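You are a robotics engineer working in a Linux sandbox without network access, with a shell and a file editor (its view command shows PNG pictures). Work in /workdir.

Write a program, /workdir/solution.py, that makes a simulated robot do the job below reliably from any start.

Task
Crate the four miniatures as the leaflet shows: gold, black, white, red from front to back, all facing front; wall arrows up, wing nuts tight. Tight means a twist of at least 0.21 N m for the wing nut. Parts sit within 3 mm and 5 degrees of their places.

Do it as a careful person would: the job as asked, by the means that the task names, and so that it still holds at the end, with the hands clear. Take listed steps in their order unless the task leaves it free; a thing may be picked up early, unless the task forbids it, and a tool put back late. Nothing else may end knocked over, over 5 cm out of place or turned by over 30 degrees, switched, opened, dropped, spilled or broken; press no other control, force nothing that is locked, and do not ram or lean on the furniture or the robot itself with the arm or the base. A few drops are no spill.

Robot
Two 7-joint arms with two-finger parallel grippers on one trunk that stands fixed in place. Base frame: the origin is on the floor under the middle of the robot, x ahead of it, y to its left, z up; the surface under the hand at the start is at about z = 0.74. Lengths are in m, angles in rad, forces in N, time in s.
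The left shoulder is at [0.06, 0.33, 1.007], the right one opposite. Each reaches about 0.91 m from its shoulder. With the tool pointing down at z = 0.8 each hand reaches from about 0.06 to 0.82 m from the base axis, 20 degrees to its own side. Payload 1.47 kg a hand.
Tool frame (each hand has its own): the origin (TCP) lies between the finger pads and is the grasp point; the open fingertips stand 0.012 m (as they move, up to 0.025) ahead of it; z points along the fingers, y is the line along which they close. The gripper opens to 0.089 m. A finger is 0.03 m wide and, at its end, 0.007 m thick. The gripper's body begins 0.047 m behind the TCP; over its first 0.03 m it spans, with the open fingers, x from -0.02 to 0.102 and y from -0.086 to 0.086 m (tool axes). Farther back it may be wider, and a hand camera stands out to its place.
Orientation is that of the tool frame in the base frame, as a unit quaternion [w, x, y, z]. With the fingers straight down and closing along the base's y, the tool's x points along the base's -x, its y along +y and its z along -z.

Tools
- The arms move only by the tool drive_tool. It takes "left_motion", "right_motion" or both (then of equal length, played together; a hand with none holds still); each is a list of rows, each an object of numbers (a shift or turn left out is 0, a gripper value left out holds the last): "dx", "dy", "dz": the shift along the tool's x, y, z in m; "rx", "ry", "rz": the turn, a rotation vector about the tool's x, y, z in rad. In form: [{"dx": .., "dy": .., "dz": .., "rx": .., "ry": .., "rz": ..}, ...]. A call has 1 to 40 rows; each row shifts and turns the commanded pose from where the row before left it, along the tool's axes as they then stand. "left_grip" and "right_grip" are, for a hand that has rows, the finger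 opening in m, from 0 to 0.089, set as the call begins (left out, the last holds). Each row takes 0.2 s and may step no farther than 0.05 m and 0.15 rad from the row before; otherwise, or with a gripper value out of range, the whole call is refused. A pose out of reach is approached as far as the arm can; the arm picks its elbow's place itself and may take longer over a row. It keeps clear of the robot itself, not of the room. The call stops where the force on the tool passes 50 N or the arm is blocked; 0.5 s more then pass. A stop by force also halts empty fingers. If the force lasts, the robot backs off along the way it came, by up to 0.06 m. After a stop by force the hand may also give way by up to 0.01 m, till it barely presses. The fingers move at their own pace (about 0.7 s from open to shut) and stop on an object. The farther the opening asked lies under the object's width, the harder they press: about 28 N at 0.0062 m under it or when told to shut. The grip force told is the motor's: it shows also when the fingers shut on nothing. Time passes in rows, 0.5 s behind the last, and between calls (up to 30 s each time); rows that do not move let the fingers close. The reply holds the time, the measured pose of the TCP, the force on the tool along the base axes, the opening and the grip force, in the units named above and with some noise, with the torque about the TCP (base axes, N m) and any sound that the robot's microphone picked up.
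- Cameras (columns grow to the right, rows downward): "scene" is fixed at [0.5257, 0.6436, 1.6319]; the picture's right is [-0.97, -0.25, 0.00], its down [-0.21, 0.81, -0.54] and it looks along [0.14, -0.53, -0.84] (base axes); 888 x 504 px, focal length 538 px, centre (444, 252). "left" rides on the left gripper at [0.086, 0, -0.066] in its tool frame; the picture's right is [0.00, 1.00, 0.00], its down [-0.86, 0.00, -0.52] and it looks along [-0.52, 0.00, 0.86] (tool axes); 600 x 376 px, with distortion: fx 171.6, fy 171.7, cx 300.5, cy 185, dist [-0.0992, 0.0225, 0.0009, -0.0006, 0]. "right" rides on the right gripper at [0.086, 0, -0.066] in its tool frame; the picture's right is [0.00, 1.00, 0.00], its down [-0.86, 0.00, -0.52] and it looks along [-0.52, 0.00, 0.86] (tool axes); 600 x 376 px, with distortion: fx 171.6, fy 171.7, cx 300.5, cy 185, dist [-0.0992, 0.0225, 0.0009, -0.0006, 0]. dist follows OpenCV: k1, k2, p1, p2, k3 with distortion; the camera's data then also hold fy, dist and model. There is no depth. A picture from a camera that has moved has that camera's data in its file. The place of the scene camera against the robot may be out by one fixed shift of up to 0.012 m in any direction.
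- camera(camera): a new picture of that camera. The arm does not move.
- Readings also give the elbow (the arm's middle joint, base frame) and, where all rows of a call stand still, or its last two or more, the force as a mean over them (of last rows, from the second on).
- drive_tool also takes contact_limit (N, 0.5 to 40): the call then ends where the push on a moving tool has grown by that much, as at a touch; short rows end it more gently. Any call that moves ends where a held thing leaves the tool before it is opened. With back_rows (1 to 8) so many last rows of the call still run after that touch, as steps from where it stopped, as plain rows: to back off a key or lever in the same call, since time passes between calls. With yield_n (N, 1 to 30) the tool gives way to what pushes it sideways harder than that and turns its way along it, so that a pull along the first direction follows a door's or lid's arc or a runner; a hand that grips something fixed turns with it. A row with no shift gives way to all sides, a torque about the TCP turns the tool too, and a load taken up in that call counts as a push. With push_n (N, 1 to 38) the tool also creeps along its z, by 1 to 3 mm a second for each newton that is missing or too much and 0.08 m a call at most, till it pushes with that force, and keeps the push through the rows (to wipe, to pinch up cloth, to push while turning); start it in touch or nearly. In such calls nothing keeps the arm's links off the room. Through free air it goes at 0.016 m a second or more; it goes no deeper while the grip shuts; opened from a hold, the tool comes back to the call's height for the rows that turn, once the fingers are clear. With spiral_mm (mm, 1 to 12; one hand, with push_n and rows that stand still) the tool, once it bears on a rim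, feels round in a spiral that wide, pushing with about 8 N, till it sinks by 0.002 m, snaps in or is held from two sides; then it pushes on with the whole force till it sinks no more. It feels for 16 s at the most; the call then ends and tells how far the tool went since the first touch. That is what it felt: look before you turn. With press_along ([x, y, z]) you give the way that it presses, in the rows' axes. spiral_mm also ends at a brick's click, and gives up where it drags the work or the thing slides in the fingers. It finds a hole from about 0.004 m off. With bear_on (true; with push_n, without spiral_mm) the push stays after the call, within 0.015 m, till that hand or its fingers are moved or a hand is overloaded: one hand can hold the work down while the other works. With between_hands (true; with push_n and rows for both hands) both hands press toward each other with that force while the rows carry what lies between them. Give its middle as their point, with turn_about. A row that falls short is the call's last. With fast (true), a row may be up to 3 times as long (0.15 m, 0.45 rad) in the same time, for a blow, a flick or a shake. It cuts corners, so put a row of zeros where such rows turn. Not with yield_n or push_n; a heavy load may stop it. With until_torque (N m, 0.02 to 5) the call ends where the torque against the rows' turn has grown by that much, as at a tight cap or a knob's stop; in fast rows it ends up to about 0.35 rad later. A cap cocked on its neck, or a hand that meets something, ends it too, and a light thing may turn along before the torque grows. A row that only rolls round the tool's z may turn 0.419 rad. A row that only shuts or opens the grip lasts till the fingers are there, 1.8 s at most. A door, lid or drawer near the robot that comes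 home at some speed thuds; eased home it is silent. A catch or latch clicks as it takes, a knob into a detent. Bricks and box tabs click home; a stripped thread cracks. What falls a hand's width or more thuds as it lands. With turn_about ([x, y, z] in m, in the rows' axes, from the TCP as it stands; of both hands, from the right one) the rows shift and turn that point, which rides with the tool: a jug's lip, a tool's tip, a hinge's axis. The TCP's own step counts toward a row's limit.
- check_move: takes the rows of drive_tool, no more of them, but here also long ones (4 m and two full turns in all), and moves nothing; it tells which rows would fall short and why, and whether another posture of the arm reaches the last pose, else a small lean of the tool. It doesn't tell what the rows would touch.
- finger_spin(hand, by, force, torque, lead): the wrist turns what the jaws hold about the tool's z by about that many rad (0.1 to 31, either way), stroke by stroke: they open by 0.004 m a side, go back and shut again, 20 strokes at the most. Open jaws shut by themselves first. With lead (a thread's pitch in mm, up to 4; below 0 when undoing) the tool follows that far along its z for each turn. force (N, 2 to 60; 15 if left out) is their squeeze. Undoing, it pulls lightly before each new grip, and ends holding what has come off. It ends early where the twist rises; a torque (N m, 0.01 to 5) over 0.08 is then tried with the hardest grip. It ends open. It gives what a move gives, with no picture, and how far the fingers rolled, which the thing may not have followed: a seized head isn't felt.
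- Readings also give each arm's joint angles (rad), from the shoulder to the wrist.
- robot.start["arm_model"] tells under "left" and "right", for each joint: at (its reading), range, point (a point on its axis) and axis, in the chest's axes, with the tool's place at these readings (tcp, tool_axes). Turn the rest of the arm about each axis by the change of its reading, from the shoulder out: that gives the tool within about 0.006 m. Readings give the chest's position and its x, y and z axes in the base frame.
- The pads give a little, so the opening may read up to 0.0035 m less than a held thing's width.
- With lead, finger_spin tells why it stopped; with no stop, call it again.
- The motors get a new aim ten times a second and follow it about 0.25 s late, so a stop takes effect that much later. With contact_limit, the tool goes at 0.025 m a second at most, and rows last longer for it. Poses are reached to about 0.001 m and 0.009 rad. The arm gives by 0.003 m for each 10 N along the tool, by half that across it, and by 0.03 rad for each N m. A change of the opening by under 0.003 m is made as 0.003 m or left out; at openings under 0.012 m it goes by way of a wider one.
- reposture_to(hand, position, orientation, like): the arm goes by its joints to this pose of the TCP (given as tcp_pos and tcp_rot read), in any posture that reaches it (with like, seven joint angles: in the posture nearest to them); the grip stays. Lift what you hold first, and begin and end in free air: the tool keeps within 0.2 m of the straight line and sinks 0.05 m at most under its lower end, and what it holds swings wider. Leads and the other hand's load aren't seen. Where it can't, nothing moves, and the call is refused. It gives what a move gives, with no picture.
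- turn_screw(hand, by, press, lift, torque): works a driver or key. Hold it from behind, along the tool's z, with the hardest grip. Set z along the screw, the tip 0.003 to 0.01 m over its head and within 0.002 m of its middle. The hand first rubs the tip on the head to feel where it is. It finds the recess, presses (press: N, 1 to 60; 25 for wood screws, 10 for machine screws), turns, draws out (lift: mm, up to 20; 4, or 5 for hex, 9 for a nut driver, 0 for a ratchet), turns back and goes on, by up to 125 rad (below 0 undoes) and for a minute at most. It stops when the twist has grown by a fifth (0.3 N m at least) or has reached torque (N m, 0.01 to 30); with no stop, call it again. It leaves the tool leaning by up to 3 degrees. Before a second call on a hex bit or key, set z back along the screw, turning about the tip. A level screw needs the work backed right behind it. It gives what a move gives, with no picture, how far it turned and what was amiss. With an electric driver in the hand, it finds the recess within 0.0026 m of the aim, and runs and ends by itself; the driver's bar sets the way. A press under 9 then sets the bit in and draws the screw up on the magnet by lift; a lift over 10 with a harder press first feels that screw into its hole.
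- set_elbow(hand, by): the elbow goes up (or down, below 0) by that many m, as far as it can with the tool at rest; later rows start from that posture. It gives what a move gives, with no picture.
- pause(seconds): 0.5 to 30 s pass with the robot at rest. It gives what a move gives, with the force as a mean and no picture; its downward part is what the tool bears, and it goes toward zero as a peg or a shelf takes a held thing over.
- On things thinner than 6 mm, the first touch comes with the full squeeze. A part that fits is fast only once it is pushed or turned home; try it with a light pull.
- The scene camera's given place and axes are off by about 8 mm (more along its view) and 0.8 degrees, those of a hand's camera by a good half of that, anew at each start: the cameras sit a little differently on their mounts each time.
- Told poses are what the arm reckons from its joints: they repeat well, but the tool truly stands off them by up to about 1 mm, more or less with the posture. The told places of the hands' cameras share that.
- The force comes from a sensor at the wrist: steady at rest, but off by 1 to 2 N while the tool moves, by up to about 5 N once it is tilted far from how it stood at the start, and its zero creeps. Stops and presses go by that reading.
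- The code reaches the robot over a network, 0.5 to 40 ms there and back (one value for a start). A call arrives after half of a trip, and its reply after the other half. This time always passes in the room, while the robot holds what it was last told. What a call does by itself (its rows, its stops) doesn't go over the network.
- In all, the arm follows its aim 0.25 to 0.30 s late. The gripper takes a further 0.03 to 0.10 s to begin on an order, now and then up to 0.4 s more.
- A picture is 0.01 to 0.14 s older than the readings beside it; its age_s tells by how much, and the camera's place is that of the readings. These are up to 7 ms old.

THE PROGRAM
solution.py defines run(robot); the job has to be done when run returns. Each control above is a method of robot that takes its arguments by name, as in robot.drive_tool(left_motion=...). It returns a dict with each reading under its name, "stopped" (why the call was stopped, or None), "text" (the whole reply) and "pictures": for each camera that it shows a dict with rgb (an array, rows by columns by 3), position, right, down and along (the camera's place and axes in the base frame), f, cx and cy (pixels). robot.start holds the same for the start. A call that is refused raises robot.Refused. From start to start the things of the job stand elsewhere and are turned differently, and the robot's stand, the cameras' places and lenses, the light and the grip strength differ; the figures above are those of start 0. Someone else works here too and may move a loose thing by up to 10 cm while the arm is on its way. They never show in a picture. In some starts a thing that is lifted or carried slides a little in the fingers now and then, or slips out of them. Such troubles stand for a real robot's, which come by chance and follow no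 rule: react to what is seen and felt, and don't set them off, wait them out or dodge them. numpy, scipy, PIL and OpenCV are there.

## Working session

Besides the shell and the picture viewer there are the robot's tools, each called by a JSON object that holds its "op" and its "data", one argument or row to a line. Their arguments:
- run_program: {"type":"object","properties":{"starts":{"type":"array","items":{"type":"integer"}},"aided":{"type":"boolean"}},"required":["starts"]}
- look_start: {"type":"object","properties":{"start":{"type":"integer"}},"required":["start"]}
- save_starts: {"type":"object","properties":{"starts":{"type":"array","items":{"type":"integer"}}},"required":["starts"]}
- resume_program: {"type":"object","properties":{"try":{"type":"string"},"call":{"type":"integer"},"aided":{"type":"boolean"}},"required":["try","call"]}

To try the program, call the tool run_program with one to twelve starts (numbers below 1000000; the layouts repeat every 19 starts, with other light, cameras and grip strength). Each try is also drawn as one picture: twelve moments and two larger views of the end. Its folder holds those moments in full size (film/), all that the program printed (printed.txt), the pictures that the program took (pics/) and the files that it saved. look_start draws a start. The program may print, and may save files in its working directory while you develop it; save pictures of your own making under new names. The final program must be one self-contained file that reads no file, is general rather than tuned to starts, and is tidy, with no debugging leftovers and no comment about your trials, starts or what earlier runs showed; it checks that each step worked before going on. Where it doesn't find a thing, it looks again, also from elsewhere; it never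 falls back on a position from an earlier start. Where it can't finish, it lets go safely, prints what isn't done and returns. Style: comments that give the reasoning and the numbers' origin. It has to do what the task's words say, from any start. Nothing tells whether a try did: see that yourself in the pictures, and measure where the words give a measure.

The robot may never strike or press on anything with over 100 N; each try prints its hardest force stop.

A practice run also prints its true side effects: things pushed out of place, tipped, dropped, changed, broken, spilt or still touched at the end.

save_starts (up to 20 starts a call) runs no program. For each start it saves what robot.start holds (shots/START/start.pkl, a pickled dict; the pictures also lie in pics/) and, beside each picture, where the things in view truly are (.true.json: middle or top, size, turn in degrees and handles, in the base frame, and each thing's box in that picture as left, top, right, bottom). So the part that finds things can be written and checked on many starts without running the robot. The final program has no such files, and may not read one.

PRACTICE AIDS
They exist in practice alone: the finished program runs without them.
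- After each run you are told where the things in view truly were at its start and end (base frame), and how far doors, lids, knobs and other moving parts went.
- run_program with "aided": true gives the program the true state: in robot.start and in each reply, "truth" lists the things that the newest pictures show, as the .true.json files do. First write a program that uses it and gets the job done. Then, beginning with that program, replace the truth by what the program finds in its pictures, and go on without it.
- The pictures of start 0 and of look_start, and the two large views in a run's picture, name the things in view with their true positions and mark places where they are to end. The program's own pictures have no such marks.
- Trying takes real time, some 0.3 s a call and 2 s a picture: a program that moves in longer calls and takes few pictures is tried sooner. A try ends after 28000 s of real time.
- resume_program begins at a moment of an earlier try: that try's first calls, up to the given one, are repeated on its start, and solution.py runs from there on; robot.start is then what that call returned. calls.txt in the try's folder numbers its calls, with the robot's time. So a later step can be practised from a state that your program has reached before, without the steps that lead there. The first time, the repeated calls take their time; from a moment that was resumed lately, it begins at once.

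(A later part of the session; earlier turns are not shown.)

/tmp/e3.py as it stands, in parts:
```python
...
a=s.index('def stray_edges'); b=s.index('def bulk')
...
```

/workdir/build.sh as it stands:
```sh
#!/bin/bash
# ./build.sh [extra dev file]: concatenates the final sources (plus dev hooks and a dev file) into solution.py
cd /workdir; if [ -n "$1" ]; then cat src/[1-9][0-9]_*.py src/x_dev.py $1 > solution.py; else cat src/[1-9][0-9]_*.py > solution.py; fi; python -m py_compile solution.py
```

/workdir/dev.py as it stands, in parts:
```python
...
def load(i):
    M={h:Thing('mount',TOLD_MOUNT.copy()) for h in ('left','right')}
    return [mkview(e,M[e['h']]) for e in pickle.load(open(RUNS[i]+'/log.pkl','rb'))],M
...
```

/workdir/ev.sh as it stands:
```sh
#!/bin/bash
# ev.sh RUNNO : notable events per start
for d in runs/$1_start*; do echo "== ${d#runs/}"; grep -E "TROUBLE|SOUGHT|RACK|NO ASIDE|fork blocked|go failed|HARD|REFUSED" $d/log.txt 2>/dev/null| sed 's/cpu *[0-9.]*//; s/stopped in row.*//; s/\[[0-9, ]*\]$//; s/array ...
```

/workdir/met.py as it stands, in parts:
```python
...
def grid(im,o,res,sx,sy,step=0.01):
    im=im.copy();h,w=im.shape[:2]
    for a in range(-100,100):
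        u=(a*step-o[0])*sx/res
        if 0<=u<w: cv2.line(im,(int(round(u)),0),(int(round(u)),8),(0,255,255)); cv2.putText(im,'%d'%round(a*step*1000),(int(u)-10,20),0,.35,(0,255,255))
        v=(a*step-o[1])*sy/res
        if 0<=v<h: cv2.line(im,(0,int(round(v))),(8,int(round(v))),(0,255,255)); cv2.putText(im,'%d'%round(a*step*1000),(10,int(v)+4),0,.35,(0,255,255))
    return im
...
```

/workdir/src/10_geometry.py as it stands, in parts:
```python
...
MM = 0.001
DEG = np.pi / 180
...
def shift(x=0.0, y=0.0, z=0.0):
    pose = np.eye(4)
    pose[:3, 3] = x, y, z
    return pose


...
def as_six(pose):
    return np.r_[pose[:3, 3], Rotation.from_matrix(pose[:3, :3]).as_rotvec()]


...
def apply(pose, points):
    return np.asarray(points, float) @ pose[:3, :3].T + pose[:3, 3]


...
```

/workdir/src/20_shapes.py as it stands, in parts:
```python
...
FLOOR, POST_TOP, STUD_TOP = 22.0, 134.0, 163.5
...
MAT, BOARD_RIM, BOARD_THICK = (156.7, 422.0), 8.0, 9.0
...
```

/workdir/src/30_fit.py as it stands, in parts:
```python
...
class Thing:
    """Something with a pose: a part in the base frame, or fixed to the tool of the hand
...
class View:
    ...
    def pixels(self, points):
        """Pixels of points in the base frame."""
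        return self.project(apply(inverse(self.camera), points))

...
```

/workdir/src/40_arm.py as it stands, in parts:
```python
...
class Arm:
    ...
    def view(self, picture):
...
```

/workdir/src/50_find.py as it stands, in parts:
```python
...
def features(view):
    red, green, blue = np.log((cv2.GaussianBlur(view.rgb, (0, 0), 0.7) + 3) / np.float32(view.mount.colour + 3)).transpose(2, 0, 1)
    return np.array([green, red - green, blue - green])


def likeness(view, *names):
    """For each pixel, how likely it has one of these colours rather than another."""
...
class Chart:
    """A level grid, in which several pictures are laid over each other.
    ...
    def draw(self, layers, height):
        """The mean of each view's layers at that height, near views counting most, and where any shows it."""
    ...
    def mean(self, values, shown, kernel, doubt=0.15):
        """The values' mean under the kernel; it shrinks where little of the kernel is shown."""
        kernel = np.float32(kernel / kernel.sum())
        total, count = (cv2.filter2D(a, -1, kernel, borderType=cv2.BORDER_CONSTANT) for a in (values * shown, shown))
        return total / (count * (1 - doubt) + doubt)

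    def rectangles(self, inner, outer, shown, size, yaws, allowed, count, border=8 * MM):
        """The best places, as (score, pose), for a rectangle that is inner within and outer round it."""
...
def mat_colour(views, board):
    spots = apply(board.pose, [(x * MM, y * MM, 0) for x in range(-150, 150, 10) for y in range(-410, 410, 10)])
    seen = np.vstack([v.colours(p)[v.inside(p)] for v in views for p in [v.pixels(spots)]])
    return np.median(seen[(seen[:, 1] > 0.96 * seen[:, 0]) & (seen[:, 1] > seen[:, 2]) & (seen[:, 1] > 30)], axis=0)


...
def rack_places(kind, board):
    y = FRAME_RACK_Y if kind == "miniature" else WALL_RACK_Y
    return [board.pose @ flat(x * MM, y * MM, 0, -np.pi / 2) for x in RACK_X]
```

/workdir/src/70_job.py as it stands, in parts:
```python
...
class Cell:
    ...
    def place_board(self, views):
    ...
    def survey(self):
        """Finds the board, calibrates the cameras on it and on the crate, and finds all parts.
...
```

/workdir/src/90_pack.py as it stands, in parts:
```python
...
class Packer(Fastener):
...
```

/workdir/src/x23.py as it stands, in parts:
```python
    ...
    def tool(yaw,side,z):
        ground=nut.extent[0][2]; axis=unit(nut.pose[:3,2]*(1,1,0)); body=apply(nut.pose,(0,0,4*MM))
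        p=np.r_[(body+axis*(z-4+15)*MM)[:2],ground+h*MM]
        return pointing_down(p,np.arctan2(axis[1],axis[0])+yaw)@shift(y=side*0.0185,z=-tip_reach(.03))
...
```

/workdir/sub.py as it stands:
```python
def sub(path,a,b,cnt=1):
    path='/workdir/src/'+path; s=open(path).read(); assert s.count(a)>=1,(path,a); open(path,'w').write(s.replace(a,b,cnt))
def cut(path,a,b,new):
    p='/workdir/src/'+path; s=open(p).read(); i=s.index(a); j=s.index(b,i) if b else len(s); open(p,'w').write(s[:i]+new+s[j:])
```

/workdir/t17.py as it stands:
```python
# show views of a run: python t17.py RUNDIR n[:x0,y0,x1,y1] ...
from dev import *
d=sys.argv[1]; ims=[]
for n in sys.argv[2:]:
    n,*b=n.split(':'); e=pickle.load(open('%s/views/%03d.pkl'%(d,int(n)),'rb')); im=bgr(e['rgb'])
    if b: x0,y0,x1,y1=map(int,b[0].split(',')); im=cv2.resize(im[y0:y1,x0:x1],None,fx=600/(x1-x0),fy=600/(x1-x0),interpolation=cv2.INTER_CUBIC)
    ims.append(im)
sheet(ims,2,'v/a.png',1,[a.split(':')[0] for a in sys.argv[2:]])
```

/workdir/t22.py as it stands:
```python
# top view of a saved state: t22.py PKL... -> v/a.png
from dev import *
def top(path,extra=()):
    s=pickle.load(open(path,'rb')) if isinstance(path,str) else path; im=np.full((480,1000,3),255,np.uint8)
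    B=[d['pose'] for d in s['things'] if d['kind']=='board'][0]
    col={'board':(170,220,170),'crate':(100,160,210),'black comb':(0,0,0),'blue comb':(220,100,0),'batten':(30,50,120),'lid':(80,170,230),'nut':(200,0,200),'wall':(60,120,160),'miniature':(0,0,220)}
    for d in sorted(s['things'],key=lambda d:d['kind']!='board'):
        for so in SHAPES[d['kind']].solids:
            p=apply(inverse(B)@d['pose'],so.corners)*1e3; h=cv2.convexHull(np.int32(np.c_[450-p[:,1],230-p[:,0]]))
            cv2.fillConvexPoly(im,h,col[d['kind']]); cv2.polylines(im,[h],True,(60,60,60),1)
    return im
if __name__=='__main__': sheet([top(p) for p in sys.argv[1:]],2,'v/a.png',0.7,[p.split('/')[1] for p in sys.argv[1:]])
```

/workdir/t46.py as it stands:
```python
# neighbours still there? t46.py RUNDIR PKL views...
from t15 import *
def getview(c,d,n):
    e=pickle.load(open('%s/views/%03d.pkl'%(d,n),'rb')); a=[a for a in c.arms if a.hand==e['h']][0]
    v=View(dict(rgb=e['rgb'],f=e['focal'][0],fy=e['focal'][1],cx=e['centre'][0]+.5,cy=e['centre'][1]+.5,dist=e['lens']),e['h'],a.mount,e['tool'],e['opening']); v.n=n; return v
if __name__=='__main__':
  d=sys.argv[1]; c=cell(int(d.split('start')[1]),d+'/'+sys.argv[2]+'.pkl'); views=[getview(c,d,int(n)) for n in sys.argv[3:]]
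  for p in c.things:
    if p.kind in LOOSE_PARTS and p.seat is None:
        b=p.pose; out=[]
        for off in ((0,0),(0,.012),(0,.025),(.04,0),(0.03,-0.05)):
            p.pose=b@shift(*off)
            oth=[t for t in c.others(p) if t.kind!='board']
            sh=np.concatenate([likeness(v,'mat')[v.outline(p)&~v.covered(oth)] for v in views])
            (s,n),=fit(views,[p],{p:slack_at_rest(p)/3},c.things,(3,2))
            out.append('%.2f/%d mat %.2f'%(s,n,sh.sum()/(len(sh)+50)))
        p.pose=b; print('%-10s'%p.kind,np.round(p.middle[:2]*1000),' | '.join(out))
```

View /workdir/v/a.png

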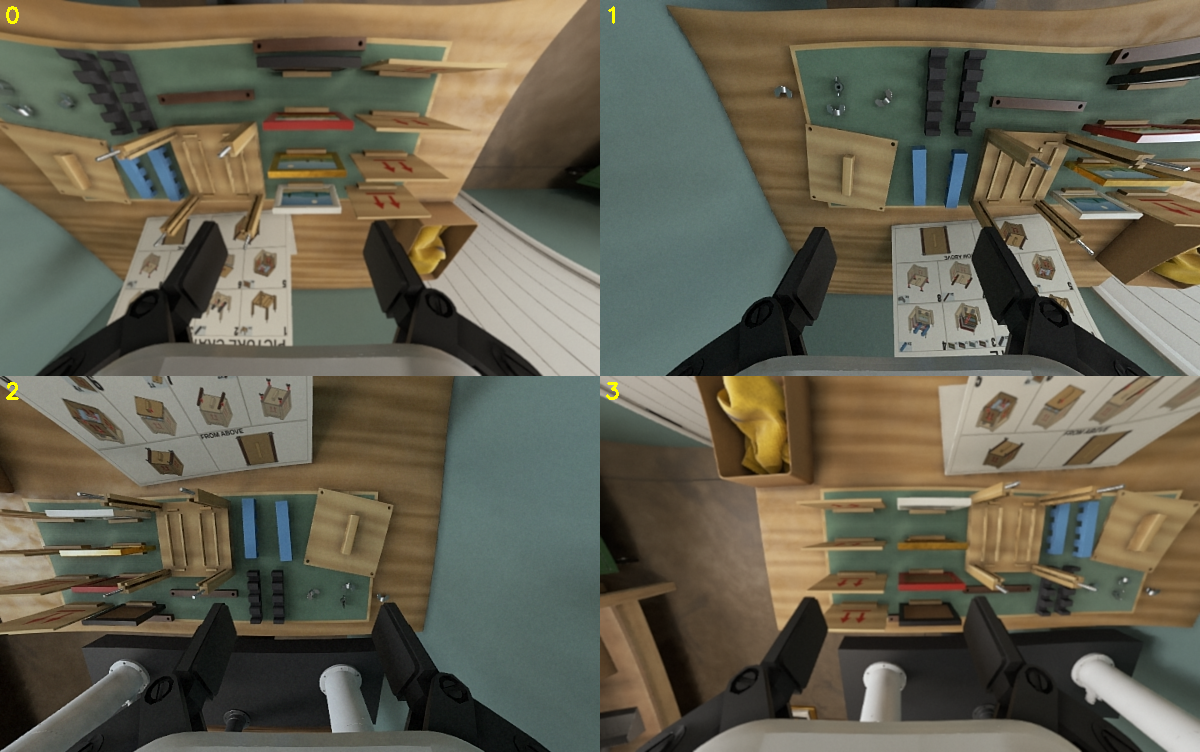

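```bash
cd /workdir && grep -E "TOUCH|calibrated|refined|HARD|missing|TROUBLE|MOVE|PLACED" runs/044_start136/log.txt | awk '$1<530' | cut -c1-220; grep -h TOUCH runs/04[034]_*/log.txt | cut -c16-60 | tr '\n' ';' | cut -c1-1500; sed -n 1,174p src/50_find.py
```

```text
  37.5 cpu  7.8 calibrated 0 0 [0.74 0.8  0.55 0.64]
  73.8 cpu 39.6 missing {'lid': 0, 'blue comb': 0, 'black comb': 0, 'batten': 0, 'nut': 0}
 105.7 cpu 39.7 TOUCH rise 5.90 z 754.02 2.7 0.0
 108.2 cpu 50.1 refined [array([ 0.94, -0.7 ,  1.2 ,  2.46,  0.32,  0.98]), array([ -1.1 ,  -1.07,  -6.08,  -8.38, -10.74,  -5.81])]
 108.2 cpu 50.6 MOVE black comb None right cost 0.0 lean 0 open 0.040 0.040 11 10 from [ 342.17 -150.91  767.02]
 176.6 cpu 52.6    PLACED black comb off 0.3 mm 0.3 deg [486.77  23.98 788.23]
 176.6 cpu 52.8 MOVE black comb None right cost 0.2 lean 10 open 0.040 0.040 5 10 from [ 265.1  -362.19  767.87]
 229.2 cpu 53.9    PLACED black comb off 1.5 mm 1.2 deg [483.91 -54.84 787.52]
 229.2 cpu 58.6 MOVE miniature red left cost 0.0 lean 0 open 0.027 0.027 11 9 from [387.73 168.75 799.02]
 296.4 cpu 61.2    PLACED miniature off 2.7 mm 0.8 deg [532.35 -19.31 831.17]
 311.1 cpu 62.4    PLACED miniature off 2.2 mm 0.7 deg [532.52 -18.05 830.26]
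 311.1 cpu 62.9 MOVE miniature white left cost 0.0 lean 0 open 0.027 0.022 11 9 from [546.87 169.   799.02]
 367.1 cpu 65.4    PLACED miniature off 0.9 mm 0.9 deg [501.41 -17.3  830.26]
 367.1 cpu 65.9 MOVE miniature black left cost 0.0 lean 0 open 0.027 0.022 11 9 from [307.47 169.06 799.02]
 428.6 cpu 68.4    PLACED miniature off 2.2 mm 0.9 deg [468.37 -18.91 830.39]
 428.6 cpu 68.9 MOVE miniature gold left cost 0.0 lean 0 open 0.027 0.022 11 9 from [467.38 169.04 799.02]
 491.4 cpu 70.9    PLACED miniature off 0.9 mm 1.2 deg [437.33 -16.4  830.75]
 491.4 cpu 71.7 MOVE blue comb None right cost 0.0 lean 0 open 0.040 0.040 11 6 from [ 506.74 -208.61  766.02]
 514.1 cpu 71.8 HARD right stopped in row 1 (right hand): the force on the tool passed its limit at 50 N (the readings are from after the stop); the commanded pose is now the me [0.5083, -0.2077, 0.7954] ['install', 'pic
 518.5 cpu 71.8 TROUBLE the blue comb is not where it should be None [0.0224, 0.04]
 TOUCH rise 0.21 z 749.48 2.9000000000000004 ; TOUCH rise 0.82 z 748.06 2.6999999999999997 ; TOUCH rise 0.98 z 748.13 5.2 0.0; TOUCH rise 0.85 z 748.13 2.6 0.0; TOUCH rise 1.06 z 748.67 2.8 0.0; TOUCH rise 0.85 z 748.05 5.1 0.0; TOUCH rise 0.85 z 748.53 2.6999999999999997 ; TOUCH rise 0.02 z 747.83 2.7 0.0; TOUCH rise 1.03 z 747.84 5.0 0.0; TOUCH rise 0.25 z 748.82 2.8 0.0; TOUCH rise 0.37 z 748.49 2.5 0.0; TOUCH rise 0.81 z 749.03 2.9 0.0; TOUCH rise 1.23 z 748.15 2.5 0.0; TOUCH rise 0.14 z 749.12 2.3 0.0; TOUCH rise 1.17 z 748.72 2.8 0.0; TOUCH rise 1.15 z 748.47 2.7 0.0; TOUCH rise 1.13 z 748.64 2.8 0.0; TOUCH rise 1.15 z 748.72 5.3 0.0; TOUCH rise 0.45 z 748.97 2.1 0.0; TOUCH rise 1.31 z 748.90 2.6 0.0; TOUCH rise 1.25 z 747.96 2.8 0.0; TOUCH rise 0.44 z 748.62 2.1999999999999997 ; TOUCH rise 0.52 z 748.51 2.4 0.0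; TOUCH rise 5.90 z 754.02 2.7 0.0; TOUCH rise 1.61 z 748.57 2.3 0.0; TOUCH rise 0.92 z 748.44 2.2 0.0; TOUCH rise 0.53 z 748.61 2.7 0.0; TOUCH rise 4.02 z 749.75 2.6999999999999997 ; TOUCH rise 1.66 z 748.71 2.6999999999999997 ;


# ------------------------------------------------------------------ finding things

# A colour is told by three logarithms against the mat's colour in the same camera, which takes
# out light and colour cast: green, red over green, blue over green.  Middle and spread of each:
COLOURS = {
    "mat": ((-0.05, 0.0, 0.0), (0.35, 0.05, 0.05)),
    "bench": ((-0.05, 0.43, -0.24), (0.25, 0.06, 0.06)),
    "wood": ((0.38, 0.34, -0.17), (0.22, 0.06, 0.06)),
    "black comb": ((-0.6, 0.21, 0.18), (0.3, 0.06, 0.06)),
    "blue comb": ((0.15, -0.19, 0.42), (0.45, 0.08, 0.09)),
    "batten": ((-0.4, 0.46, -0.03), (0.3, 0.08, 0.08)),
    "paper": ((0.7, 0.22, 0.08), (0.25, 0.06, 0.08)),
    "gold": ((0.2, 0.45, -0.8), (0.5, 0.12, 0.25)),
    "red": ((-0.4, 1.0, 0.09), (0.5, 0.3, 0.1)),
}


def features(view):
    red, green, blue = np.log((cv2.GaussianBlur(view.rgb, (0, 0), 0.7) + 3) / np.float32(view.mount.colour + 3)).transpose(2, 0, 1)
    return np.array([green, red - green, blue - green])


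def likeness(view, *names):
    """For each pixel, how likely it has one of these colours rather than another."""
    if view.likely is None:
        seen = features(view).transpose(1, 2, 0)
        scores = {name: np.exp(-0.5 * (((seen - np.float32(middle)) / np.float32(spread)) ** 2).sum(-1))
                  for name, (middle, spread) in COLOURS.items()}
        total = sum(scores.values()) + 0.003        # the rest is "none of them"
        view.likely = {name: score / total for name, score in scores.items()}
    return sum(view.likely[name] for name in names)


class Chart:
    """A level grid, in which several pictures are laid over each other.
    What the known things or the fingers cover is left out."""

    def __init__(self, frame, xs, ys, cell, views, known=()):
        self.frame, self.cell, self.views = frame, cell, views
        self.xs, self.ys = np.arange(*xs, cell), np.arange(*ys, cell)
        self.grid = np.stack(np.meshgrid(self.xs, self.ys, [0.0], indexing="ij"), -1)[:, :, 0]
        self.bare = [np.float32(~view.covered(known)) for view in views]

    def draw(self, layers, height):
        """The mean of each view's layers at that height, near views counting most, and where any shows it."""
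        total, weights = 0.0, 1e-9
        for view, bare in zip(self.views, self.bare):
            points = apply(inverse(view.camera) @ self.frame @ shift(z=height), self.grid)
            pixels = view.project(points)
            weight = view.inside(pixels) * view.colours(pixels, bare) / np.linalg.norm(points, axis=-1) ** 3
            total = total + weight * np.array([view.colours(pixels, np.float32(a)) for a in layers(view)])
            weights = weights + weight
        return *np.float32(total / weights), np.float32(weights > 1)

    def oddness(self, height):
        """How far each cell's colour is from its surroundings (0 to 1), and where it is shown.
        The board's rim and the wood's grain run along the chart's axes, so a median along
        one of them keeps these and loses only small things.  Shade counts little."""
        *layers, shown = self.draw(features, height)
        layers, distances = np.array(layers), []
        for axis in (1, 2):
            index = np.arange(layers.shape[axis])
            copies = [layers.take(index + round(k * 0.009 / self.cell), axis, mode="clip") for k in range(-4, 5)]
            change = layers - np.median(copies, axis=0)
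            change[0] *= np.where(change[0] < 0, 0.3, 1)
            distances.append(((change.T / (0.4, 0.07, 0.07)).T ** 2).sum(0))
        distance = np.min(distances, axis=0)
        return np.float32(distance / (distance + 1)), shown

    def mean(self, values, shown, kernel, doubt=0.15):
        """The values' mean under the kernel; it shrinks where little of the kernel is shown."""
        kernel = np.float32(kernel / kernel.sum())
        total, count = (cv2.filter2D(a, -1, kernel, borderType=cv2.BORDER_CONSTANT) for a in (values * shown, shown))
        return total / (count * (1 - doubt) + doubt)

    def rectangles(self, inner, outer, shown, size, yaws, allowed, count, border=8 * MM):
        """The best places, as (score, pose), for a rectangle that is inner within and outer round it."""
        half = int((np.hypot(*size) / 2 + 1.5 * border) / self.cell) + 2
        x, y = np.mgrid[-half:half + 1, -half:half + 1] * self.cell
        scores = []
        for yaw in yaws:
            outside = np.maximum(np.abs(x * np.cos(yaw) + y * np.sin(yaw)) - size[0] / 2,
                                 np.abs(y * np.cos(yaw) - x * np.sin(yaw)) - size[1] / 2)
            scores.append(self.mean(inner, shown, outside < 0)
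                          * self.mean(outer, shown, (outside > self.cell) & (outside < self.cell + border)))
        best, yaws, found = np.max(scores, axis=0) * allowed, yaws[np.argmax(scores, axis=0)], []
        for _ in range(count):
            row, column = np.unravel_index(best.argmax(), best.shape)
            place = flat(self.xs[row], self.ys[column], 0, yaws[row, column])
            found.append((best[row, column], self.frame @ place))
            best[(np.abs(apply(inverse(place), self.grid)[..., :2]) < 0.8 * np.array(size)).all(-1)] = 0
        return found


def find_board(views, height):
    """The green mat with wood round it, somewhere ahead where both arms can work.  Colour cast moves
    red over green by less than the 0.4 that lies between the two, so this needs no reference colour."""
    def layers(view):
        redness = np.log((view.rgb[..., 0] + 3) / (view.rgb[..., 1] + 3))
        return redness < 0.06, redness > 0.15

    chart = Chart(shift(z=height), (0.05, 1.0), (-0.8, 0.8), 5 * MM, views)
    (score, place), = chart.rectangles(*chart.draw(layers, 0), 2 * MM * np.array(MAT), np.arange(-20, 21, 2) * DEG,
                                       np.abs(chart.ys) < 0.25, 1, 20 * MM)
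    # Parts cover about half of the mat, so the board scores 0.35 to 0.5.
    return place if score > 0.25 else None


def mat_colour(views, board):
    spots = apply(board.pose, [(x * MM, y * MM, 0) for x in range(-150, 150, 10) for y in range(-410, 410, 10)])
    seen = np.vstack([v.colours(p)[v.inside(p)] for v in views for p in [v.pixels(spots)]])
    return np.median(seen[(seen[:, 1] > 0.96 * seen[:, 0]) & (seen[:, 1] > seen[:, 2]) & (seen[:, 1] > 30)], axis=0)


GROUND = ("mat", "bench", "wood")
PAINT = {"black comb": ("black comb",), "blue comb": ("blue comb",), "batten": ("batten",),
         "lid": ("wood",), "crate": ("wood",), "wall": ("wood",)}
# The rolls about its length in which each kind of part can come to rest, in degrees.
# At 119 a nut leans forward on both wing tips and on the upper rim of its body.
RESTS = {"black comb": (0, 90, -90, 180), "blue comb": (0, 90, -90, 180), "batten": (0, 90),
         "lid": (0,), "crate": (0,), "nut": (0, 90, 119)}


def resting(kind, roll):
    """A part's pose over the middle of the spot on which it rests, and its size as it lies."""
    rolled = turn(x=roll * DEG)
    corners = apply(rolled, SHAPES[kind].corners)
    low, high = corners.min(0), corners.max(0)
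    return shift(*-(low + high)[:2] / 2, -low[2]) @ rolled, high - low


def nut_roll(pose):
    """The rest that is nearest to a nut's pose."""
    return min(RESTS["nut"], key=lambda roll: abs(roll * DEG - np.arccos(pose[2, 2].clip(-1, 1))))


def rockings(pose):
    """Lying flat, a nut rocks on its round body, mostly till a wing touches at 18 degrees."""
    return [pose @ turn(z=rock * DEG) for rock in ((0, 18, -18) if nut_roll(pose) == 90 else (0,))]


def nearest_views(views, point, count=3):
    showing = [v for v in views if v.inside(v.pixels(point), 25) and not v.covered([])[tuple(np.int32(v.pixels(point))[::-1])]]
    return sorted(showing, key=lambda v: np.linalg.norm(v.camera[:3, 3] - point))[:count]


def agreement(thing, views, things):
    """How much of a part's outline has its colour, less what has it just outside."""
    inside, outside = [], []
    for view in views:
        body, bare = view.outline(thing), ~view.covered([t for t in things if t is not thing and t.kind != "board"])
        like = 1 - likeness(view, *GROUND) if thing.kind == "nut" else likeness(view, *PAINT[thing.kind])
        inside.append(like[body & bare])
        outside.append(like[view.outline(thing, grow=4) & ~view.outline(thing, grow=1) & bare])
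    inside, outside = np.concatenate(inside), np.concatenate(outside)
    return inside.sum() / (len(inside) + 20) - outside.sum() / (len(outside) + 20)


def overhangs(thing, board):
    corners = apply(inverse(board.pose) @ thing.pose, thing.shape.corners)
    return (np.abs(corners[:, :2]) / MM - MAT).max() > BOARD_RIM


def rests_plainly(thing, board):
    """Whether a part stands or lies on the board or over its edge, in a way in which its kind does by itself."""
    pose = inverse(board.pose) @ thing.pose
    tilts = np.abs(pose[2, 1:3]) if len(RESTS.get(thing.kind, ())) > 1 else pose[2, 2]
    # A rack's play allows 4.5 degrees.  A narrow part's roll is measured within 10, and may be 20 over the board's edge.
    allowed = 6 if thing.kind not in RESTS else 25 if overhangs(thing, board) else 14
    return apply(pose, thing.shape.corners)[:, 2].min() < 3 * MM and np.max(tilts) > np.cos(allowed * DEG) and abs(pose[2, 0]) < 0.09
```

```bash
cd /workdir && grep -l "rise 4.02" runs/044*/log.txt; for r in 044_start136 $(basename $(dirname $(grep -l "rise 4.02" runs/044*/log.txt))); do echo $r; awk '$1<112' runs/$r/log.txt | grep -vE "orient|^ *[0-9.]+ cpu *[0-9.]+ (miniature|wall) " | cut -c1-170 | head -24; done; python t22.py runs/044_start136/survey.pkl; python t17.py runs/044_start136 14 15 16 17; cp v/a.png v/b.png; python t22.py runs/044_start136/survey.pkl; ls runs/044_start136/film; grep -n . runs/044_start136/calls.txt | sed -n 50,75p | cut -c1-80
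```

```text
runs/044_start140/log.txt
044_start136
  12.7 cpu  1.3 crate 0.58709234 [ 54.     0.     0.     0.     0.   -69.81]
  37.5 cpu  7.8 calibrated 0 0 [0.74 0.8  0.55 0.64]
  73.8 cpu 39.6 missing {'lid': 0, 'blue comb': 0, 'black comb': 0, 'batten': 0, 'nut': 0}
 105.7 cpu 39.7 TOUCH rise 5.90 z 754.02 2.7 0.0
 108.2 cpu 50.1 refined [array([ 0.94, -0.7 ,  1.2 ,  2.46,  0.32,  0.98]), array([ -1.1 ,  -1.07,  -6.08,  -8.38, -10.74,  -5.81])]
 108.2 cpu 50.1 SAVE survey VmHWM:365 VmRSS:340 RssAnon:287
 108.2 cpu 50.6 MOVE black comb None right cost 0.0 lean 0 open 0.040 0.040 11 10 from [ 342.17 -150.91  767.02]

044_start140
  12.9 cpu  1.2 crate 0.5471651 [ 46.    -8.     0.     0.     0.   -69.81]
  40.7 cpu  8.1 calibrated 0 0 [0.66 0.62 0.65 0.42]
  55.4 cpu 38.1 missing {'lid': 0, 'blue comb': 0, 'black comb': 0, 'batten': 0, 'nut': 0}
 101.8 cpu 38.2 TOUCH rise 4.02 z 749.75 2.6999999999999997 0.0
 104.3 cpu 50.6 refined [array([ 4.67,  0.08, -7.08, -1.62, 14.78,  8.17]), array([ 2.86,  2.63, -4.64,  9.07, -9.63, -3.13])]
 104.3 cpu 50.6 SAVE survey VmHWM:367 VmRSS:311 RssAnon:258
 104.3 cpu 51.0 MOVE black comb None left cost 0.0 lean 0 open 0.040 0.040 11 10 from [ 492.36 -100.44  762.75]
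00_0s.png
01_24s.png
02_51s.png
03_120s.png
04_159s.png
05_203s.png
06_256s.png
07_323s.png
08_398s.png
09_556s.png
10_694s.png
11_843s.png
50:50 101.1 s drive_tool
51:51 102.2 s drive_tool
52:52 103.4 s drive_tool
53:53 104.5 s drive_tool
54:54 105.7 s drive_tool
55:55 108.2 s drive_tool
56:56 120.2 s drive_tool
57:57 121.5 s reposture_to
58:58 129.6 s drive_tool
59:59 129.6 s camera
60:60 133.0 s drive_tool
61:61 135.3 s drive_tool
62:62 136.5 s drive_tool
63:63 138.4 s drive_tool
64:64 143.0 s drive_tool
65:65 145.4 s reposture_to
66:66 147.5 s reposture_to
67:67 149.5 s reposture_to
68:68 149.5 s camera
69:69 149.6 s camera
70:70 159.4 s drive_tool
71:71 160.6 s drive_tool
72:72 160.6 s camera
73:73 160.6 s camera
74:74 162.2 s drive_tool
75:75 163.4 s drive_tool
```

View /workdir/v/b.png

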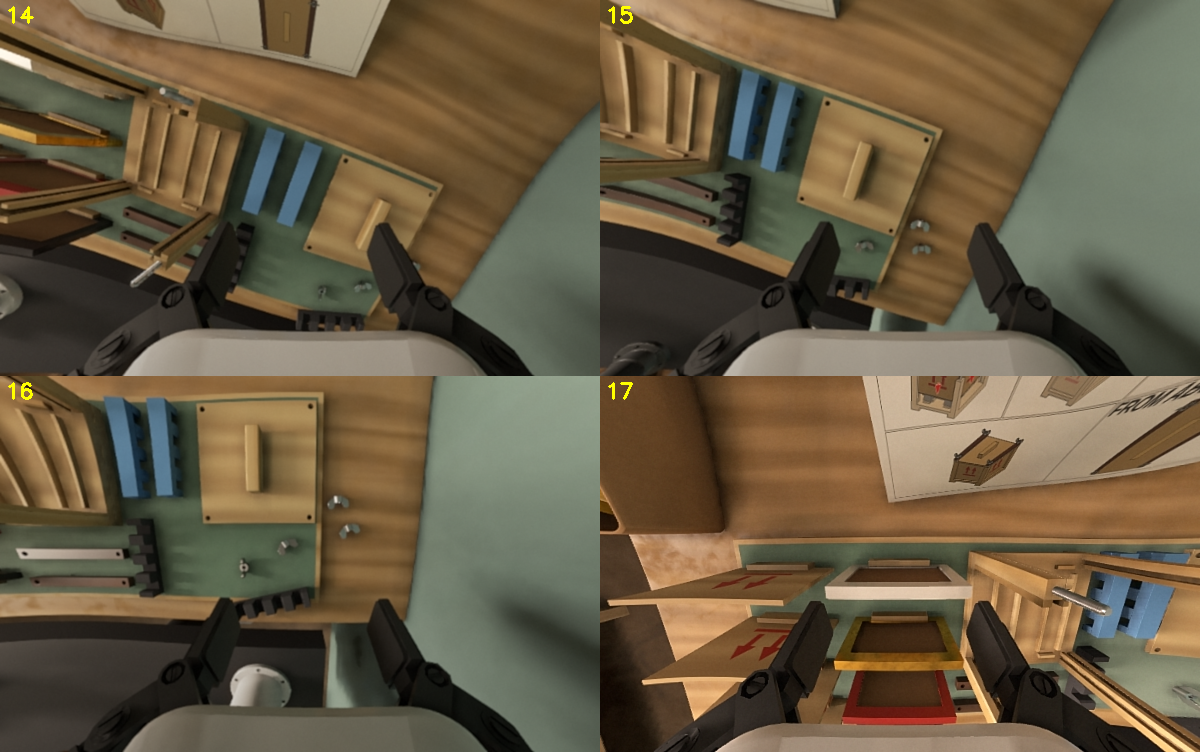

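```bash
cd /workdir && awk '$1>491 && $1<520' runs/044_start136/log.txt | cut -c1-330; grep -n "LID_THICK =\|LID_THICK," src/20_shapes.py | head -2; python t17.py runs/044_start136 61 62; cp v/a.png v/b.png; ./build.sh; cat > t48b.py <<'E'
from t46 import *
d=sys.argv[1]; n=int(d.split('start')[1])
r=R(); r.start=pickle.load(open('shots/%d/start.pkl'%(n%19),'rb')); c=Packer(r)
views=[getview(c,d,k) for k in range(4)]
for vs in (views[:2],views):
    c.place_board(vs); print(as_six(c.board.pose)*1000,[a.mount.colour for a in c.arms],c.edges)
racked=[Thing(kind, pose) for kind in ("miniature", "wall") for pose in rack_places(kind, c.board)]
c.things[:]=[c.board]+racked
chart,_,al=c.chart(views,4*MM)
ims=[]
for nm in ('wood','bench','mat','paper','batten'):
    w,s=chart.draw(lambda v:[likeness(v,nm)],FLOOR*MM); ims.append(w*s)
cv2.imwrite('v/a.png',cv2.resize(np.uint8(255*np.vstack([np.hstack(ims[:3]),np.hstack(ims[3:]+[s])])),None,fx=1.6,fy=1.6))
for v in views:
    p=v.pixels(apply(c.board.pose,(0.05,0,0.02))); print(v.hand,features(v)[:,int(p[1])-3:int(p[1])+3,int(p[0])-3:int(p[0])+3].mean((1,2)))
E
python t48b.py runs/044_start141
```

```text
 491.4 cpu 70.6    crate 0.74 2625 1 [-0.04 -0.23 -0.77 -1.02 -0.21  0.01] views [59, 60]
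 491.4 cpu 70.9     miniature 0.81 279 [  -47.3      0.86    32.53    10.34     0.17 -1551.54]
 491.4 cpu 70.9    PLACED miniature off 0.9 mm 1.2 deg [437.33 -16.4  830.75]
 491.4 cpu 70.9 SAVE step5 VmHWM:365 VmRSS:341 RssAnon:289
 491.4 cpu 71.7 MOVE blue comb None right cost 0.0 lean 0 open 0.040 0.040 11 6 from [ 506.74 -208.61  766.02]
 508.4 cpu 71.8    confirm 0.87 124 [ 1.98  0.01 -0.11 -0.1  -0.26 -2.27] views 61
 514.1 cpu 71.8    down [ 0.24 -0.14  0.84  4.09 -4.26  1.56] [ 0.  -0.4 -0.2] None q3 0.12
 514.1 cpu 71.8 HARD right stopped in row 1 (right hand): the force on the tool passed its limit at 50 N (the readings are from after the stop); the commanded pose is now the me [0.5083, -0.2077, 0.7954] ['install', 'pick', 'grasp', 'grip', 'drive']
 515.2 cpu 71.8    shut 0.0 [ 0.5 -0.5  1.5] 21.2
 518.5 cpu 71.8 TROUBLE the blue comb is not where it should be None [0.0224, 0.04]
118:COMB_BACK, FRAME_HEIGHT, LID_THICK, BATTEN_THICK = 10.0, 90.0, 5.0, 12.0
162:    holes = [e for sx, sy in CORNERS for e in ring(STUD * sx, STUD * sy, LID_THICK, 4)]
[425.  35. 749.   0.   0.   0.] [array([75.98, 88.67, 72.38], dtype=float32), array([71.41, 87.23, 74.55], dtype=float32)] [np.float64(-0.4), np.float64(-0.5999999999999998)]
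[  60. -130.  749.    0.    0.    0.] [array([42.97, 42.62, 41.02], dtype=float32), array([36.25, 37.67, 36.75], dtype=float32)] [np.float64(-0.4), np.float64(-0.4519999999999996)]
left [nan nan nan]
right [ 0.79  0.21 -0.34]
right [-0.05  0.01  0.03]
left [-0.07  0.   -0.01]/workdir/t48b.py:15: RuntimeWarning: Mean of empty slice.
  p=v.pixels(apply(c.board.pose,(0.05,0,0.02))); print(v.hand,features(v)[:,int(p[1])-3:int(p[1])+3,int(p[0])-3:int(p[0])+3].mean((1,2)))
numpy/_core/_methods.py:136: RuntimeWarning: invalid value encountered in divide
  ret = um.true_divide(
```

View /workdir/v/b.png

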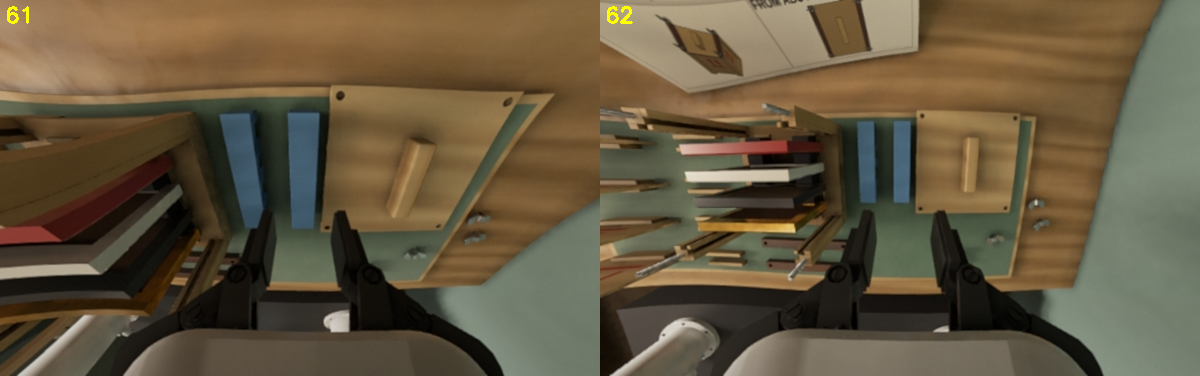

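View /workdir/v/a.png

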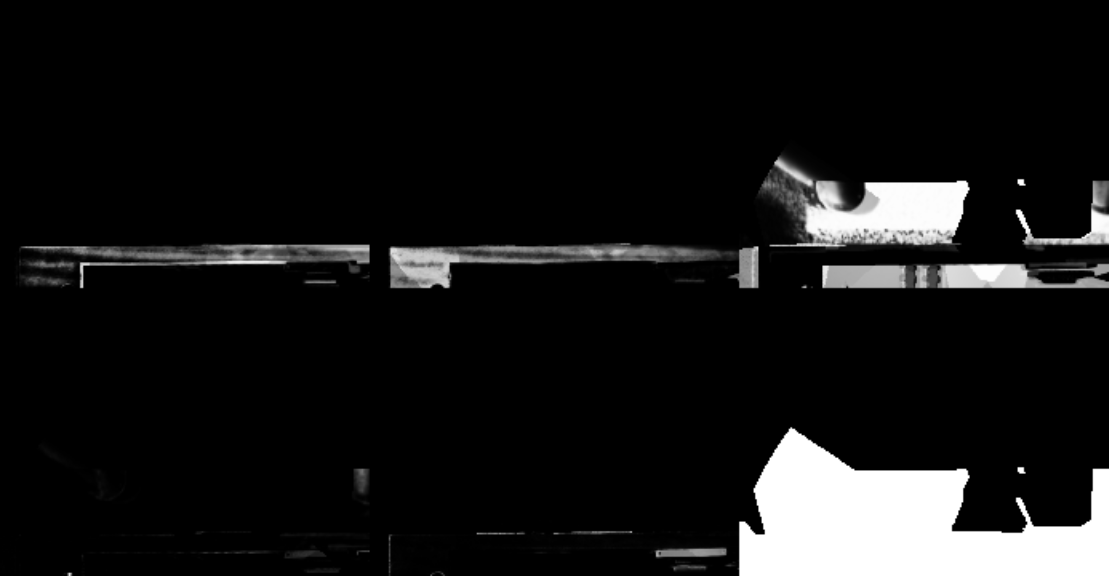

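```bash
cd /workdir && cat > t49b.py <<'E'
from t46 import *
import glob
def layers_old(view):
    redness = np.log((view.rgb[..., 0] + 3) / (view.rgb[..., 1] + 3))
    return redness < 0.06, redness > 0.15
def layers_new(view):
    r,g,b=np.log(view.rgb+3).transpose(2,0,1)
    return (r-g < 0.06)&(2*g-r-b>0.12), r-g > 0.15
r=R(); r.start=pickle.load(open('shots/0/start.pkl','rb')); c=Packer(r)
res=[]
for d in sorted(glob.glob('runs/03[4-9]_*')+glob.glob('runs/04[034]_*')):
    if not os.path.exists(d+'/views/003.pkl'): continue
    n=int(d.split('start')[1])
    if os.path.exists(d+'/survey.pkl'): tr=[t['pose'][:2,3] for t in pickle.load(open(d+'/survey.pkl','rb'))['things'] if t['kind']=='board'][0]
    elif n==141: tr=np.array([.427,.035])
    else: continue
    views=[getview(c,d,k) for k in range(4)]
    if np.linalg.norm(views[2].tool[:3,3]-views[0].tool[:3,3])<.01: continue
    row=[]
    for vs in (views[:2],views):
        chart=Chart(shift(z=.749),(0.05,1.0),(-.8,.8),5*MM,vs)
        near=np.linalg.norm(chart.grid[...,:2]-tr,axis=-1)<.05; far=np.abs(chart.grid[...,0]-tr[0])>.1
        for L,al in((layers_old,np.abs(chart.ys)<.25),(layers_new,(np.abs(chart.ys)<.25)&(chart.xs[:,None]>.28))):
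            dr=chart.draw(L,0)
            for m in(near,al&far): row.append(chart.rectangles(*dr,2*MM*np.array(MAT),np.arange(-20,21,10)*DEG,m,1,20*MM)[0][0])
    col=mat_colour(views,Thing('board',shift(*tr,.749))); lg=np.log(col+3)
    res.append(row+[2*lg[1]-lg[0]-lg[2],lg[0]-lg[1]])
res=np.array(res); print(len(res)); print('min',res.min(0)); print('med',np.median(res,0)); print('max',res.max(0)); print('ratio',(res[:,1:8:2]/res[:,0:8:2]).max(0))
E
python t49b.py; echo; grep -h "   crate 0\." runs/04[034]_*/log.txt | sed 's/.*   crate //' | awk '{k=($1<=0.5? "fail":($1<0.6?"low":"ok")); if($2<=100)k="few"; a[k]++} END{for(k in a)print k,a[k]}'; grep "   crate 0\.50" runs/04[034]_*/log.txt | cut -c6-110 | head -20
```

```text
50
min [ 0.33  0.27  0.3   0.25  0.39  0.24  0.36  0.19  0.28 -0.17]
med [ 0.45  0.33  0.41  0.31  0.5   0.31  0.46  0.27  0.32 -0.11]
max [ 0.5   0.39  0.47  0.36  0.53  0.5   0.5   0.33  0.37 -0.05]
ratio [0.86 0.86 1.1  0.69]

low 6
ok 1586
fail 1
044_start138/log.txt:1248.1 cpu197.9    crate 0.50 3522 30 [0. 0. 0. 0. 0. 0.] views [132, 133, 134, 135,
```

```bash
cd /workdir && python - <<'E'
from sub import *
sub('50_find.py','''    """The green mat with wood round it, somewhere ahead where both arms can work.  Colour cast moves
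    red over green by less than the 0.4 that lies between the two, so this needs no reference colour."""
    def layers(view):
        redness = np.log((view.rgb[..., 0] + 3) / (view.rgb[..., 1] + 3))
        return redness < 0.06, redness > 0.15
''','''    """The green mat with wood round it, somewhere ahead of the trunk where both arms can work.  Red over green
    sets the mat off from wood by 0.4, and green over both others from grey by 0.3; a colour cast is far smaller."""
    def layers(view):
        red, green, blue = np.log(view.rgb + 3).transpose(2, 0, 1)
        return (red - green < 0.06) & (2 * green - red - blue > 0.12), red - green > 0.15
''')
sub('50_find.py','''                                       np.abs(chart.ys) < 0.25, 1, 20 * MM)
    # Parts cover about half of the mat, so the board scores 0.35 to 0.5.
    return place if score > 0.25 else None''','''                                       (chart.xs[:, None] > 0.28) & (np.abs(chart.ys) < 0.25), 1, 20 * MM)
    # Parts cover about half of the mat, so the board scores 0.3 to 0.5.
    return place if score > 0.25 else None''')
E
N=12 W=170 ./ev.sh 044 | grep -v -A12 start136 | head -0; for s in 135 137 138 139 140 142; do echo == $s; grep -E "TROUBLE|SOUGHT|HARD|SLIDE|RACK|DOUBT|go failed|REFUSED|crate 0.5" runs/044_start$s/log.txt | cut -c1-8,17-170 | head -14; done
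```

```text
== 135
  12.6 ccrate 0.59301585 [54.    0.    0.    0.    0.   69.81]
== 137
  12.9 ccrate 0.5759135 [ 42.     0.     0.     0.     0.   139.63]
 992.8 cTROUBLE the batten is not where it should be None [0.032, 0.0343]
1006.9 cSOUGHT batten [396.4   84.84 754.57] (array([381.9 ,  16.32, 747.71]), array([ 0.  , -0.05,  1.  ])) [112, 113, 114, 115, 116]
== 138
  13.5 ccrate 0.5530463 [ 46.     0.     0.     0.     0.   -69.81]
 651.3 cTROUBLE the miniature has left the fingers stopped in row 7 (left hand): the held thing left the tool; the commanded pose is now the measured one [0.0, 0.
 667.3 cSOUGHT miniature [467.36 271.59 793.48] (array([466.31, 270.8 , 838.64]), array([-0.  , -0.01, -1.  ])) [61, 62, 63, 64, 65]
1234.3 cTROUBLE the batten is not where it should be None [0.0321, 0.0312]
1248.1 c   crate 0.50 3522 30 [0. 0. 0. 0. 0. 0.] views [132, 133, 134, 135, 136]
1248.1 cSOUGHT batten [365.66 -15.4  754.46] (array([365.44, -15.23, 748.34]), array([-0.01, -0.06,  1.  ])) [132, 133, 134, 135, 136]
1844.2 cTROUBLE the nut has left the fingers stopped (right hand): the held thing left the tool; the commanded pose is now the measured one [0.0188, 0.0]
1856.4 c   crate 0.58 2655 6 [ 1.32  1.27  0.99 -0.05 -4.94  2.41] views [173, 174, 175, 176, 177]
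1856.4 cSOUGHT nut [ 377.74 -148.24  757.48] (array([ 359.91, -177.7 ,  748.66]), array([-0., -0.,  1.])) [173, 174, 175, 176, 177]
1895.8 cTROUBLE the nut has left the fingers stopped in row 7 (right hand): the held thing left the tool; the commanded pose is now the measured one [0.0188, 0.0]
1903.2 cSOUGHT nut [ 358.89 -177.88  757.46] (array([ 358.99, -177.55,  748.59]), array([ 0., -0.,  1.])) [182, 183, 184, 185, 186]
== 139
  13.2 ccrate 0.5729689 [ 54.    -4.     0.     0.     0.   -69.81]
 198.9 cNO SLIDE black comb
 252.8 cNO SLIDE black comb
 300.2 cNO SLIDE black comb
 368.2 cNO SLIDE black comb
 431.0 cNO SLIDE black comb
 460.2 cTROUBLE the nut has left the fingers stopped in row 7 (right hand): the held thing left the tool; the commanded pose is now the measured one [0.0396, 0.0]
 470.0 cSOUGHT nut [ 376.55 -319.14  757.61] (array([ 375.29, -320.23,  749.21]), array([-0.  , -0.01,  1.  ])) [33, 34, 35, 36, 37]
 470.0 c   neighbour black comb [ 307.73 -176.37  753.63] 0.39 753 DOUBT
 488.9 cSOUGHT black comb [ 307.73 -176.37  767.79] (array([ 309.05, -176.86,  747.22]), array([-0.06, -0.3 ,  0.95])) [38, 39, 40, 41, 42]
1883.5 cTROUBLE the nut has left the fingers stopped in row 7 (left hand): the held thing left the tool; the commanded pose is now the measured one [0.0, 0.03]
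1903.6 cSOUGHT nut [ 477.22 -114.52  757.63] (array([ 478.07, -114.04,  748.73]), array([-0., -0.,  1.])) [174, 175, 176, 177, 178]
== 140
  12.9 ccrate 0.5471651 [ 46.    -8.     0.     0.     0.   -69.81]
1928.6 cSLIDE nut right [ 584.48 -402.99  747.55] [-21.21 -21.21   0.  ] [-0. -0. -1.]
1967.7 cSOUGHT nut [ 562.5  -425.38  756.55] (array([ 579.83, -417.15,  746.58]), array([-0.27,  0.96, -0.06])) [172, 173, 174, 175, 176]
== 142
```

```bash
cd /workdir && awk '$1>1170 && $1<1340' runs/044_start138/log.txt | grep -v "  try" | cut -c1-190; echo; awk '$1>100 && $1<560' runs/044_start139/log.txt | grep -E "ASIDE|MOVE|SOUGHT|stray" | cut -c1-150 | uniq -f3 | head -40; python t17.py runs/044_start138 132 134; cp v/a.png v/b.png; python t17.py runs/044_start139 13 16 38 41
```

```text
1173.4 cpu130.7    down [-0.57 -0.1   1.19  0.    3.02 -4.6 ] [ 0.9 -0.1  0.5] None q3 0.03
1174.6 cpu130.7    shut 18.1 [0.8 0.  0.6] 28.5
1176.5 cpu130.7    lifted [ 0.9 -0.1  0. ] 0.0181
1187.7 cpu130.8    watch True [-0.14 -0.08  0.03]
1187.7 cpu131.4    crate 0.68 1223 1 [-0.01 -0.9  -0.14  1.56  2.63 -1.96] views [125, 126]
1187.7 cpu131.7     batten 0.84 308 [ 0.73 -0.09 -0.51  1.31  0.54  1.19]
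1192.0 cpu135.4    crate 0.64 1278 6 [-0.16  0.17  0.46  0.57  2.36 -1.39] views [127, 128]
1192.0 cpu135.9     batten 0.83 300 [ 0.74 -0.12 -0.67 -0.02  0.18  1.37]
1208.2 cpu135.9    stop [ 0.23  0.17 -0.38] [0.  0.  0.3]
1208.2 cpu135.9    lowered [ 0.23  0.17 -0.38] [0.  0.  0.3] q3 -0.02
1208.2 cpu135.9    feel (0, 0)
1209.2 cpu135.9    open [0.7 0.2 0.4]
1213.3 cpu136.4    crate 0.67 1169 1 [-0.03  0.08  0.11  1.05  2.43  0.04] views [129, 130]
1213.3 cpu136.8     batten 0.84 384 [   0.81   80.42  139.14   -0.52   -4.9  3138.47]
1213.3 cpu136.8    PLACED batten off 0.8 mm 0.3 deg [484.94 166.49 893.8 ]
1213.3 cpu136.8 SAVE step13 VmHWM:371 VmRSS:315 RssAnon:261
1213.3 cpu137.1 MOVE batten None right cost 0.2 lean 10 open 0.032 0.032 11 5 from [366.18 -14.5  754.18]
1229.4 cpu137.3    confirm 0.79 158 [-0.89  0.52 -0.31 -0.14 -0.22 -0.69] views 131
1231.9 cpu137.3    down [  5.42  -0.8  -39.87  -5.15   5.54   0.4 ] [-0.8 -0.1  0.1] stopped in row 10 (right hand): the force on the tool changed by as much as was asked; the commanded pose
1234.3 cpu137.3 TROUBLE the batten is not where it should be None [0.0321, 0.0312]
1248.1 cpu197.9    crate 0.50 3522 30 [0. 0. 0. 0. 0. 0.] views [132, 133, 134, 135, 136]
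1248.1 cpu208.5    located 0.69 (array([365.82, -15.28, 754.33]), array([-0.01, -0.06,  1.  ]))
1248.1 cpu208.5 SOUGHT batten [365.66 -15.4  754.46] (array([365.44, -15.23, 748.34]), array([-0.01, -0.06,  1.  ])) [132, 133, 134, 135, 136]
1248.1 cpu208.5    stray False
1248.1 cpu208.5    neighbour nut [ 326.6  -169.18  757.25] 0.58 829 
1248.1 cpu208.8 MOVE batten None right cost 0.3 lean 10 open 0.032 0.032 11 5 from [365.82 -15.28 754.44]
1289.1 cpu208.9    confirm 0.86 155 [-0.67  0.42 -0.43 -0.89  0.2   0.52] views 137
1295.5 cpu209.0    down [ 0.24  0.22 -0.39  2.56  0.6  -1.05] [-0.2  1.2  1.1] None q3 0.08
1296.4 cpu209.0    shut 18.1 [0. 1. 1.] 27.7
1298.4 cpu209.0    lifted [-0.1  1.3  0.4] 0.0181
1308.8 cpu209.1    watch True [-0.14  0.08  0.03]
1308.8 cpu209.5    crate 0.68 1724 1 [-0.77  0.36  0.5   0.49  0.16 -1.96] views [138, 139]
1308.8 cpu209.8     batten 0.77 330 [ 0.36 -0.07  0.44  2.17  2.16  0.93]
1312.8 cpu210.2    crate 0.67 1700 1 [ 0.35  0.11  0.8  -0.69 -0.   -0.39] views [140, 141]
1312.8 cpu210.6     batten 0.79 323 [ 0.38 -0.08  0.37  2.01  0.89  1.26]
1325.5 cpu210.6    stop [ 0.66 -0.31 -0.13] [0.3 0.1 0.8]
1325.5 cpu210.6    lowered [ 0.66 -0.31 -0.13] [0.3 0.1 0.8] q3 0.05
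1325.5 cpu210.6    feel (0, 0)
1326.4 cpu210.6    open [-0.8  0.5  0.7]
1330.5 cpu211.1    crate 0.67 1620 1 [-0.12 -0.23  0.14  0.24 -0.12  0.06] views [142, 143]
1330.5 cpu211.4     batten 0.82 395 [  0.42 -80.14 139.33  60.92   3.95   3.18]
1330.5 cpu211.4    PLACED batten off 0.5 mm 3.5 deg [483.72   5.98 893.82]
1330.5 cpu211.4 SAVE step14 VmHWM:371 VmRSS:315 RssAnon:261

 128.7 cpu 60.5 MOVE black comb None left cost 0.0 lean 0 open 0.040 0.040 11 10 from [392.48 -49.86 761.61]
 198.9 cpu 71.5 NO ASIDE black comb [array([ 307.73, -176.37,  753.63])]
 198.9 cpu 72.3 ASIDE nut True 0 right cost 0.0 from [ 377.67 -219.58  757.42] to [ 477.65 -114.51  748.61]
 252.8 cpu 83.3 NO ASIDE black comb [array([ 307.73, -176.37,  753.63])]
 252.8 cpu 84.6 ASIDE nut False 90 right cost 20.0 from [ 375.66 -282.83  755.52] to [ 517.72 -185.47  755.41]
 300.2 cpu 98.3 NO ASIDE black comb [array([ 307.73, -176.37,  753.63])]
 300.2 cpu 99.0 NO ASIDE lid [array([ 530.34, -333.32,  761.65])]
 300.2 cpu101.4 NO ASIDE blue comb [array([ 606.59, -145.36,  760.67])]
 300.2 cpu104.1 ASIDE blue comb True 0 right cost 0.0 from [557.5  -49.37 760.61] to [557.61 -74.43 748.61]
 368.2 cpu118.1 NO ASIDE black comb [array([ 307.73, -176.37,  753.63])]
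 368.2 cpu119.2 NO ASIDE batten [array([399.25,  85.56, 754.61])]
 368.2 cpu120.7 ASIDE batten True 0 right cost 0.0 from [347.2   85.56 754.61] to [357.46  75.38 748.61]
 431.0 cpu133.7 NO ASIDE black comb [array([ 307.73, -176.37,  753.63])]
 431.0 cpu134.4 NO ASIDE nut [array([ 438.55, -165.37,  755.28])]
 431.0 cpu135.2 ASIDE nut True 0 right cost 0.0 from [ 377.23 -319.77  757.46] to [ 357.84 -314.62  748.61]
 470.0 cpu143.1 SOUGHT nut [ 376.55 -319.14  757.61] (array([ 375.29, -320.23,  749.21]), array([-0.  , -0.01,  1.  ])) [33, 34, 35, 36, 37]
 470.0 cpu143.1    stray False
 488.9 cpu155.9 SOUGHT black comb [ 307.73 -176.37  767.79] (array([ 309.05, -176.86,  747.22]), array([-0.06, -0.3 ,  0.95])) [38, 39, 40, 41, 42]
 488.9 cpu155.9    stray False
 488.9 cpu156.6 MOVE black comb None left cost 0.0 lean 0 open 0.040 0.040 5 10 from [ 305.03 -176.79  759.59]
 556.2 cpu162.6 MOVE miniature red left cost 0.0 lean 0 open 0.027 0.027 11 9 from [437.73 270.39 793.61]
```

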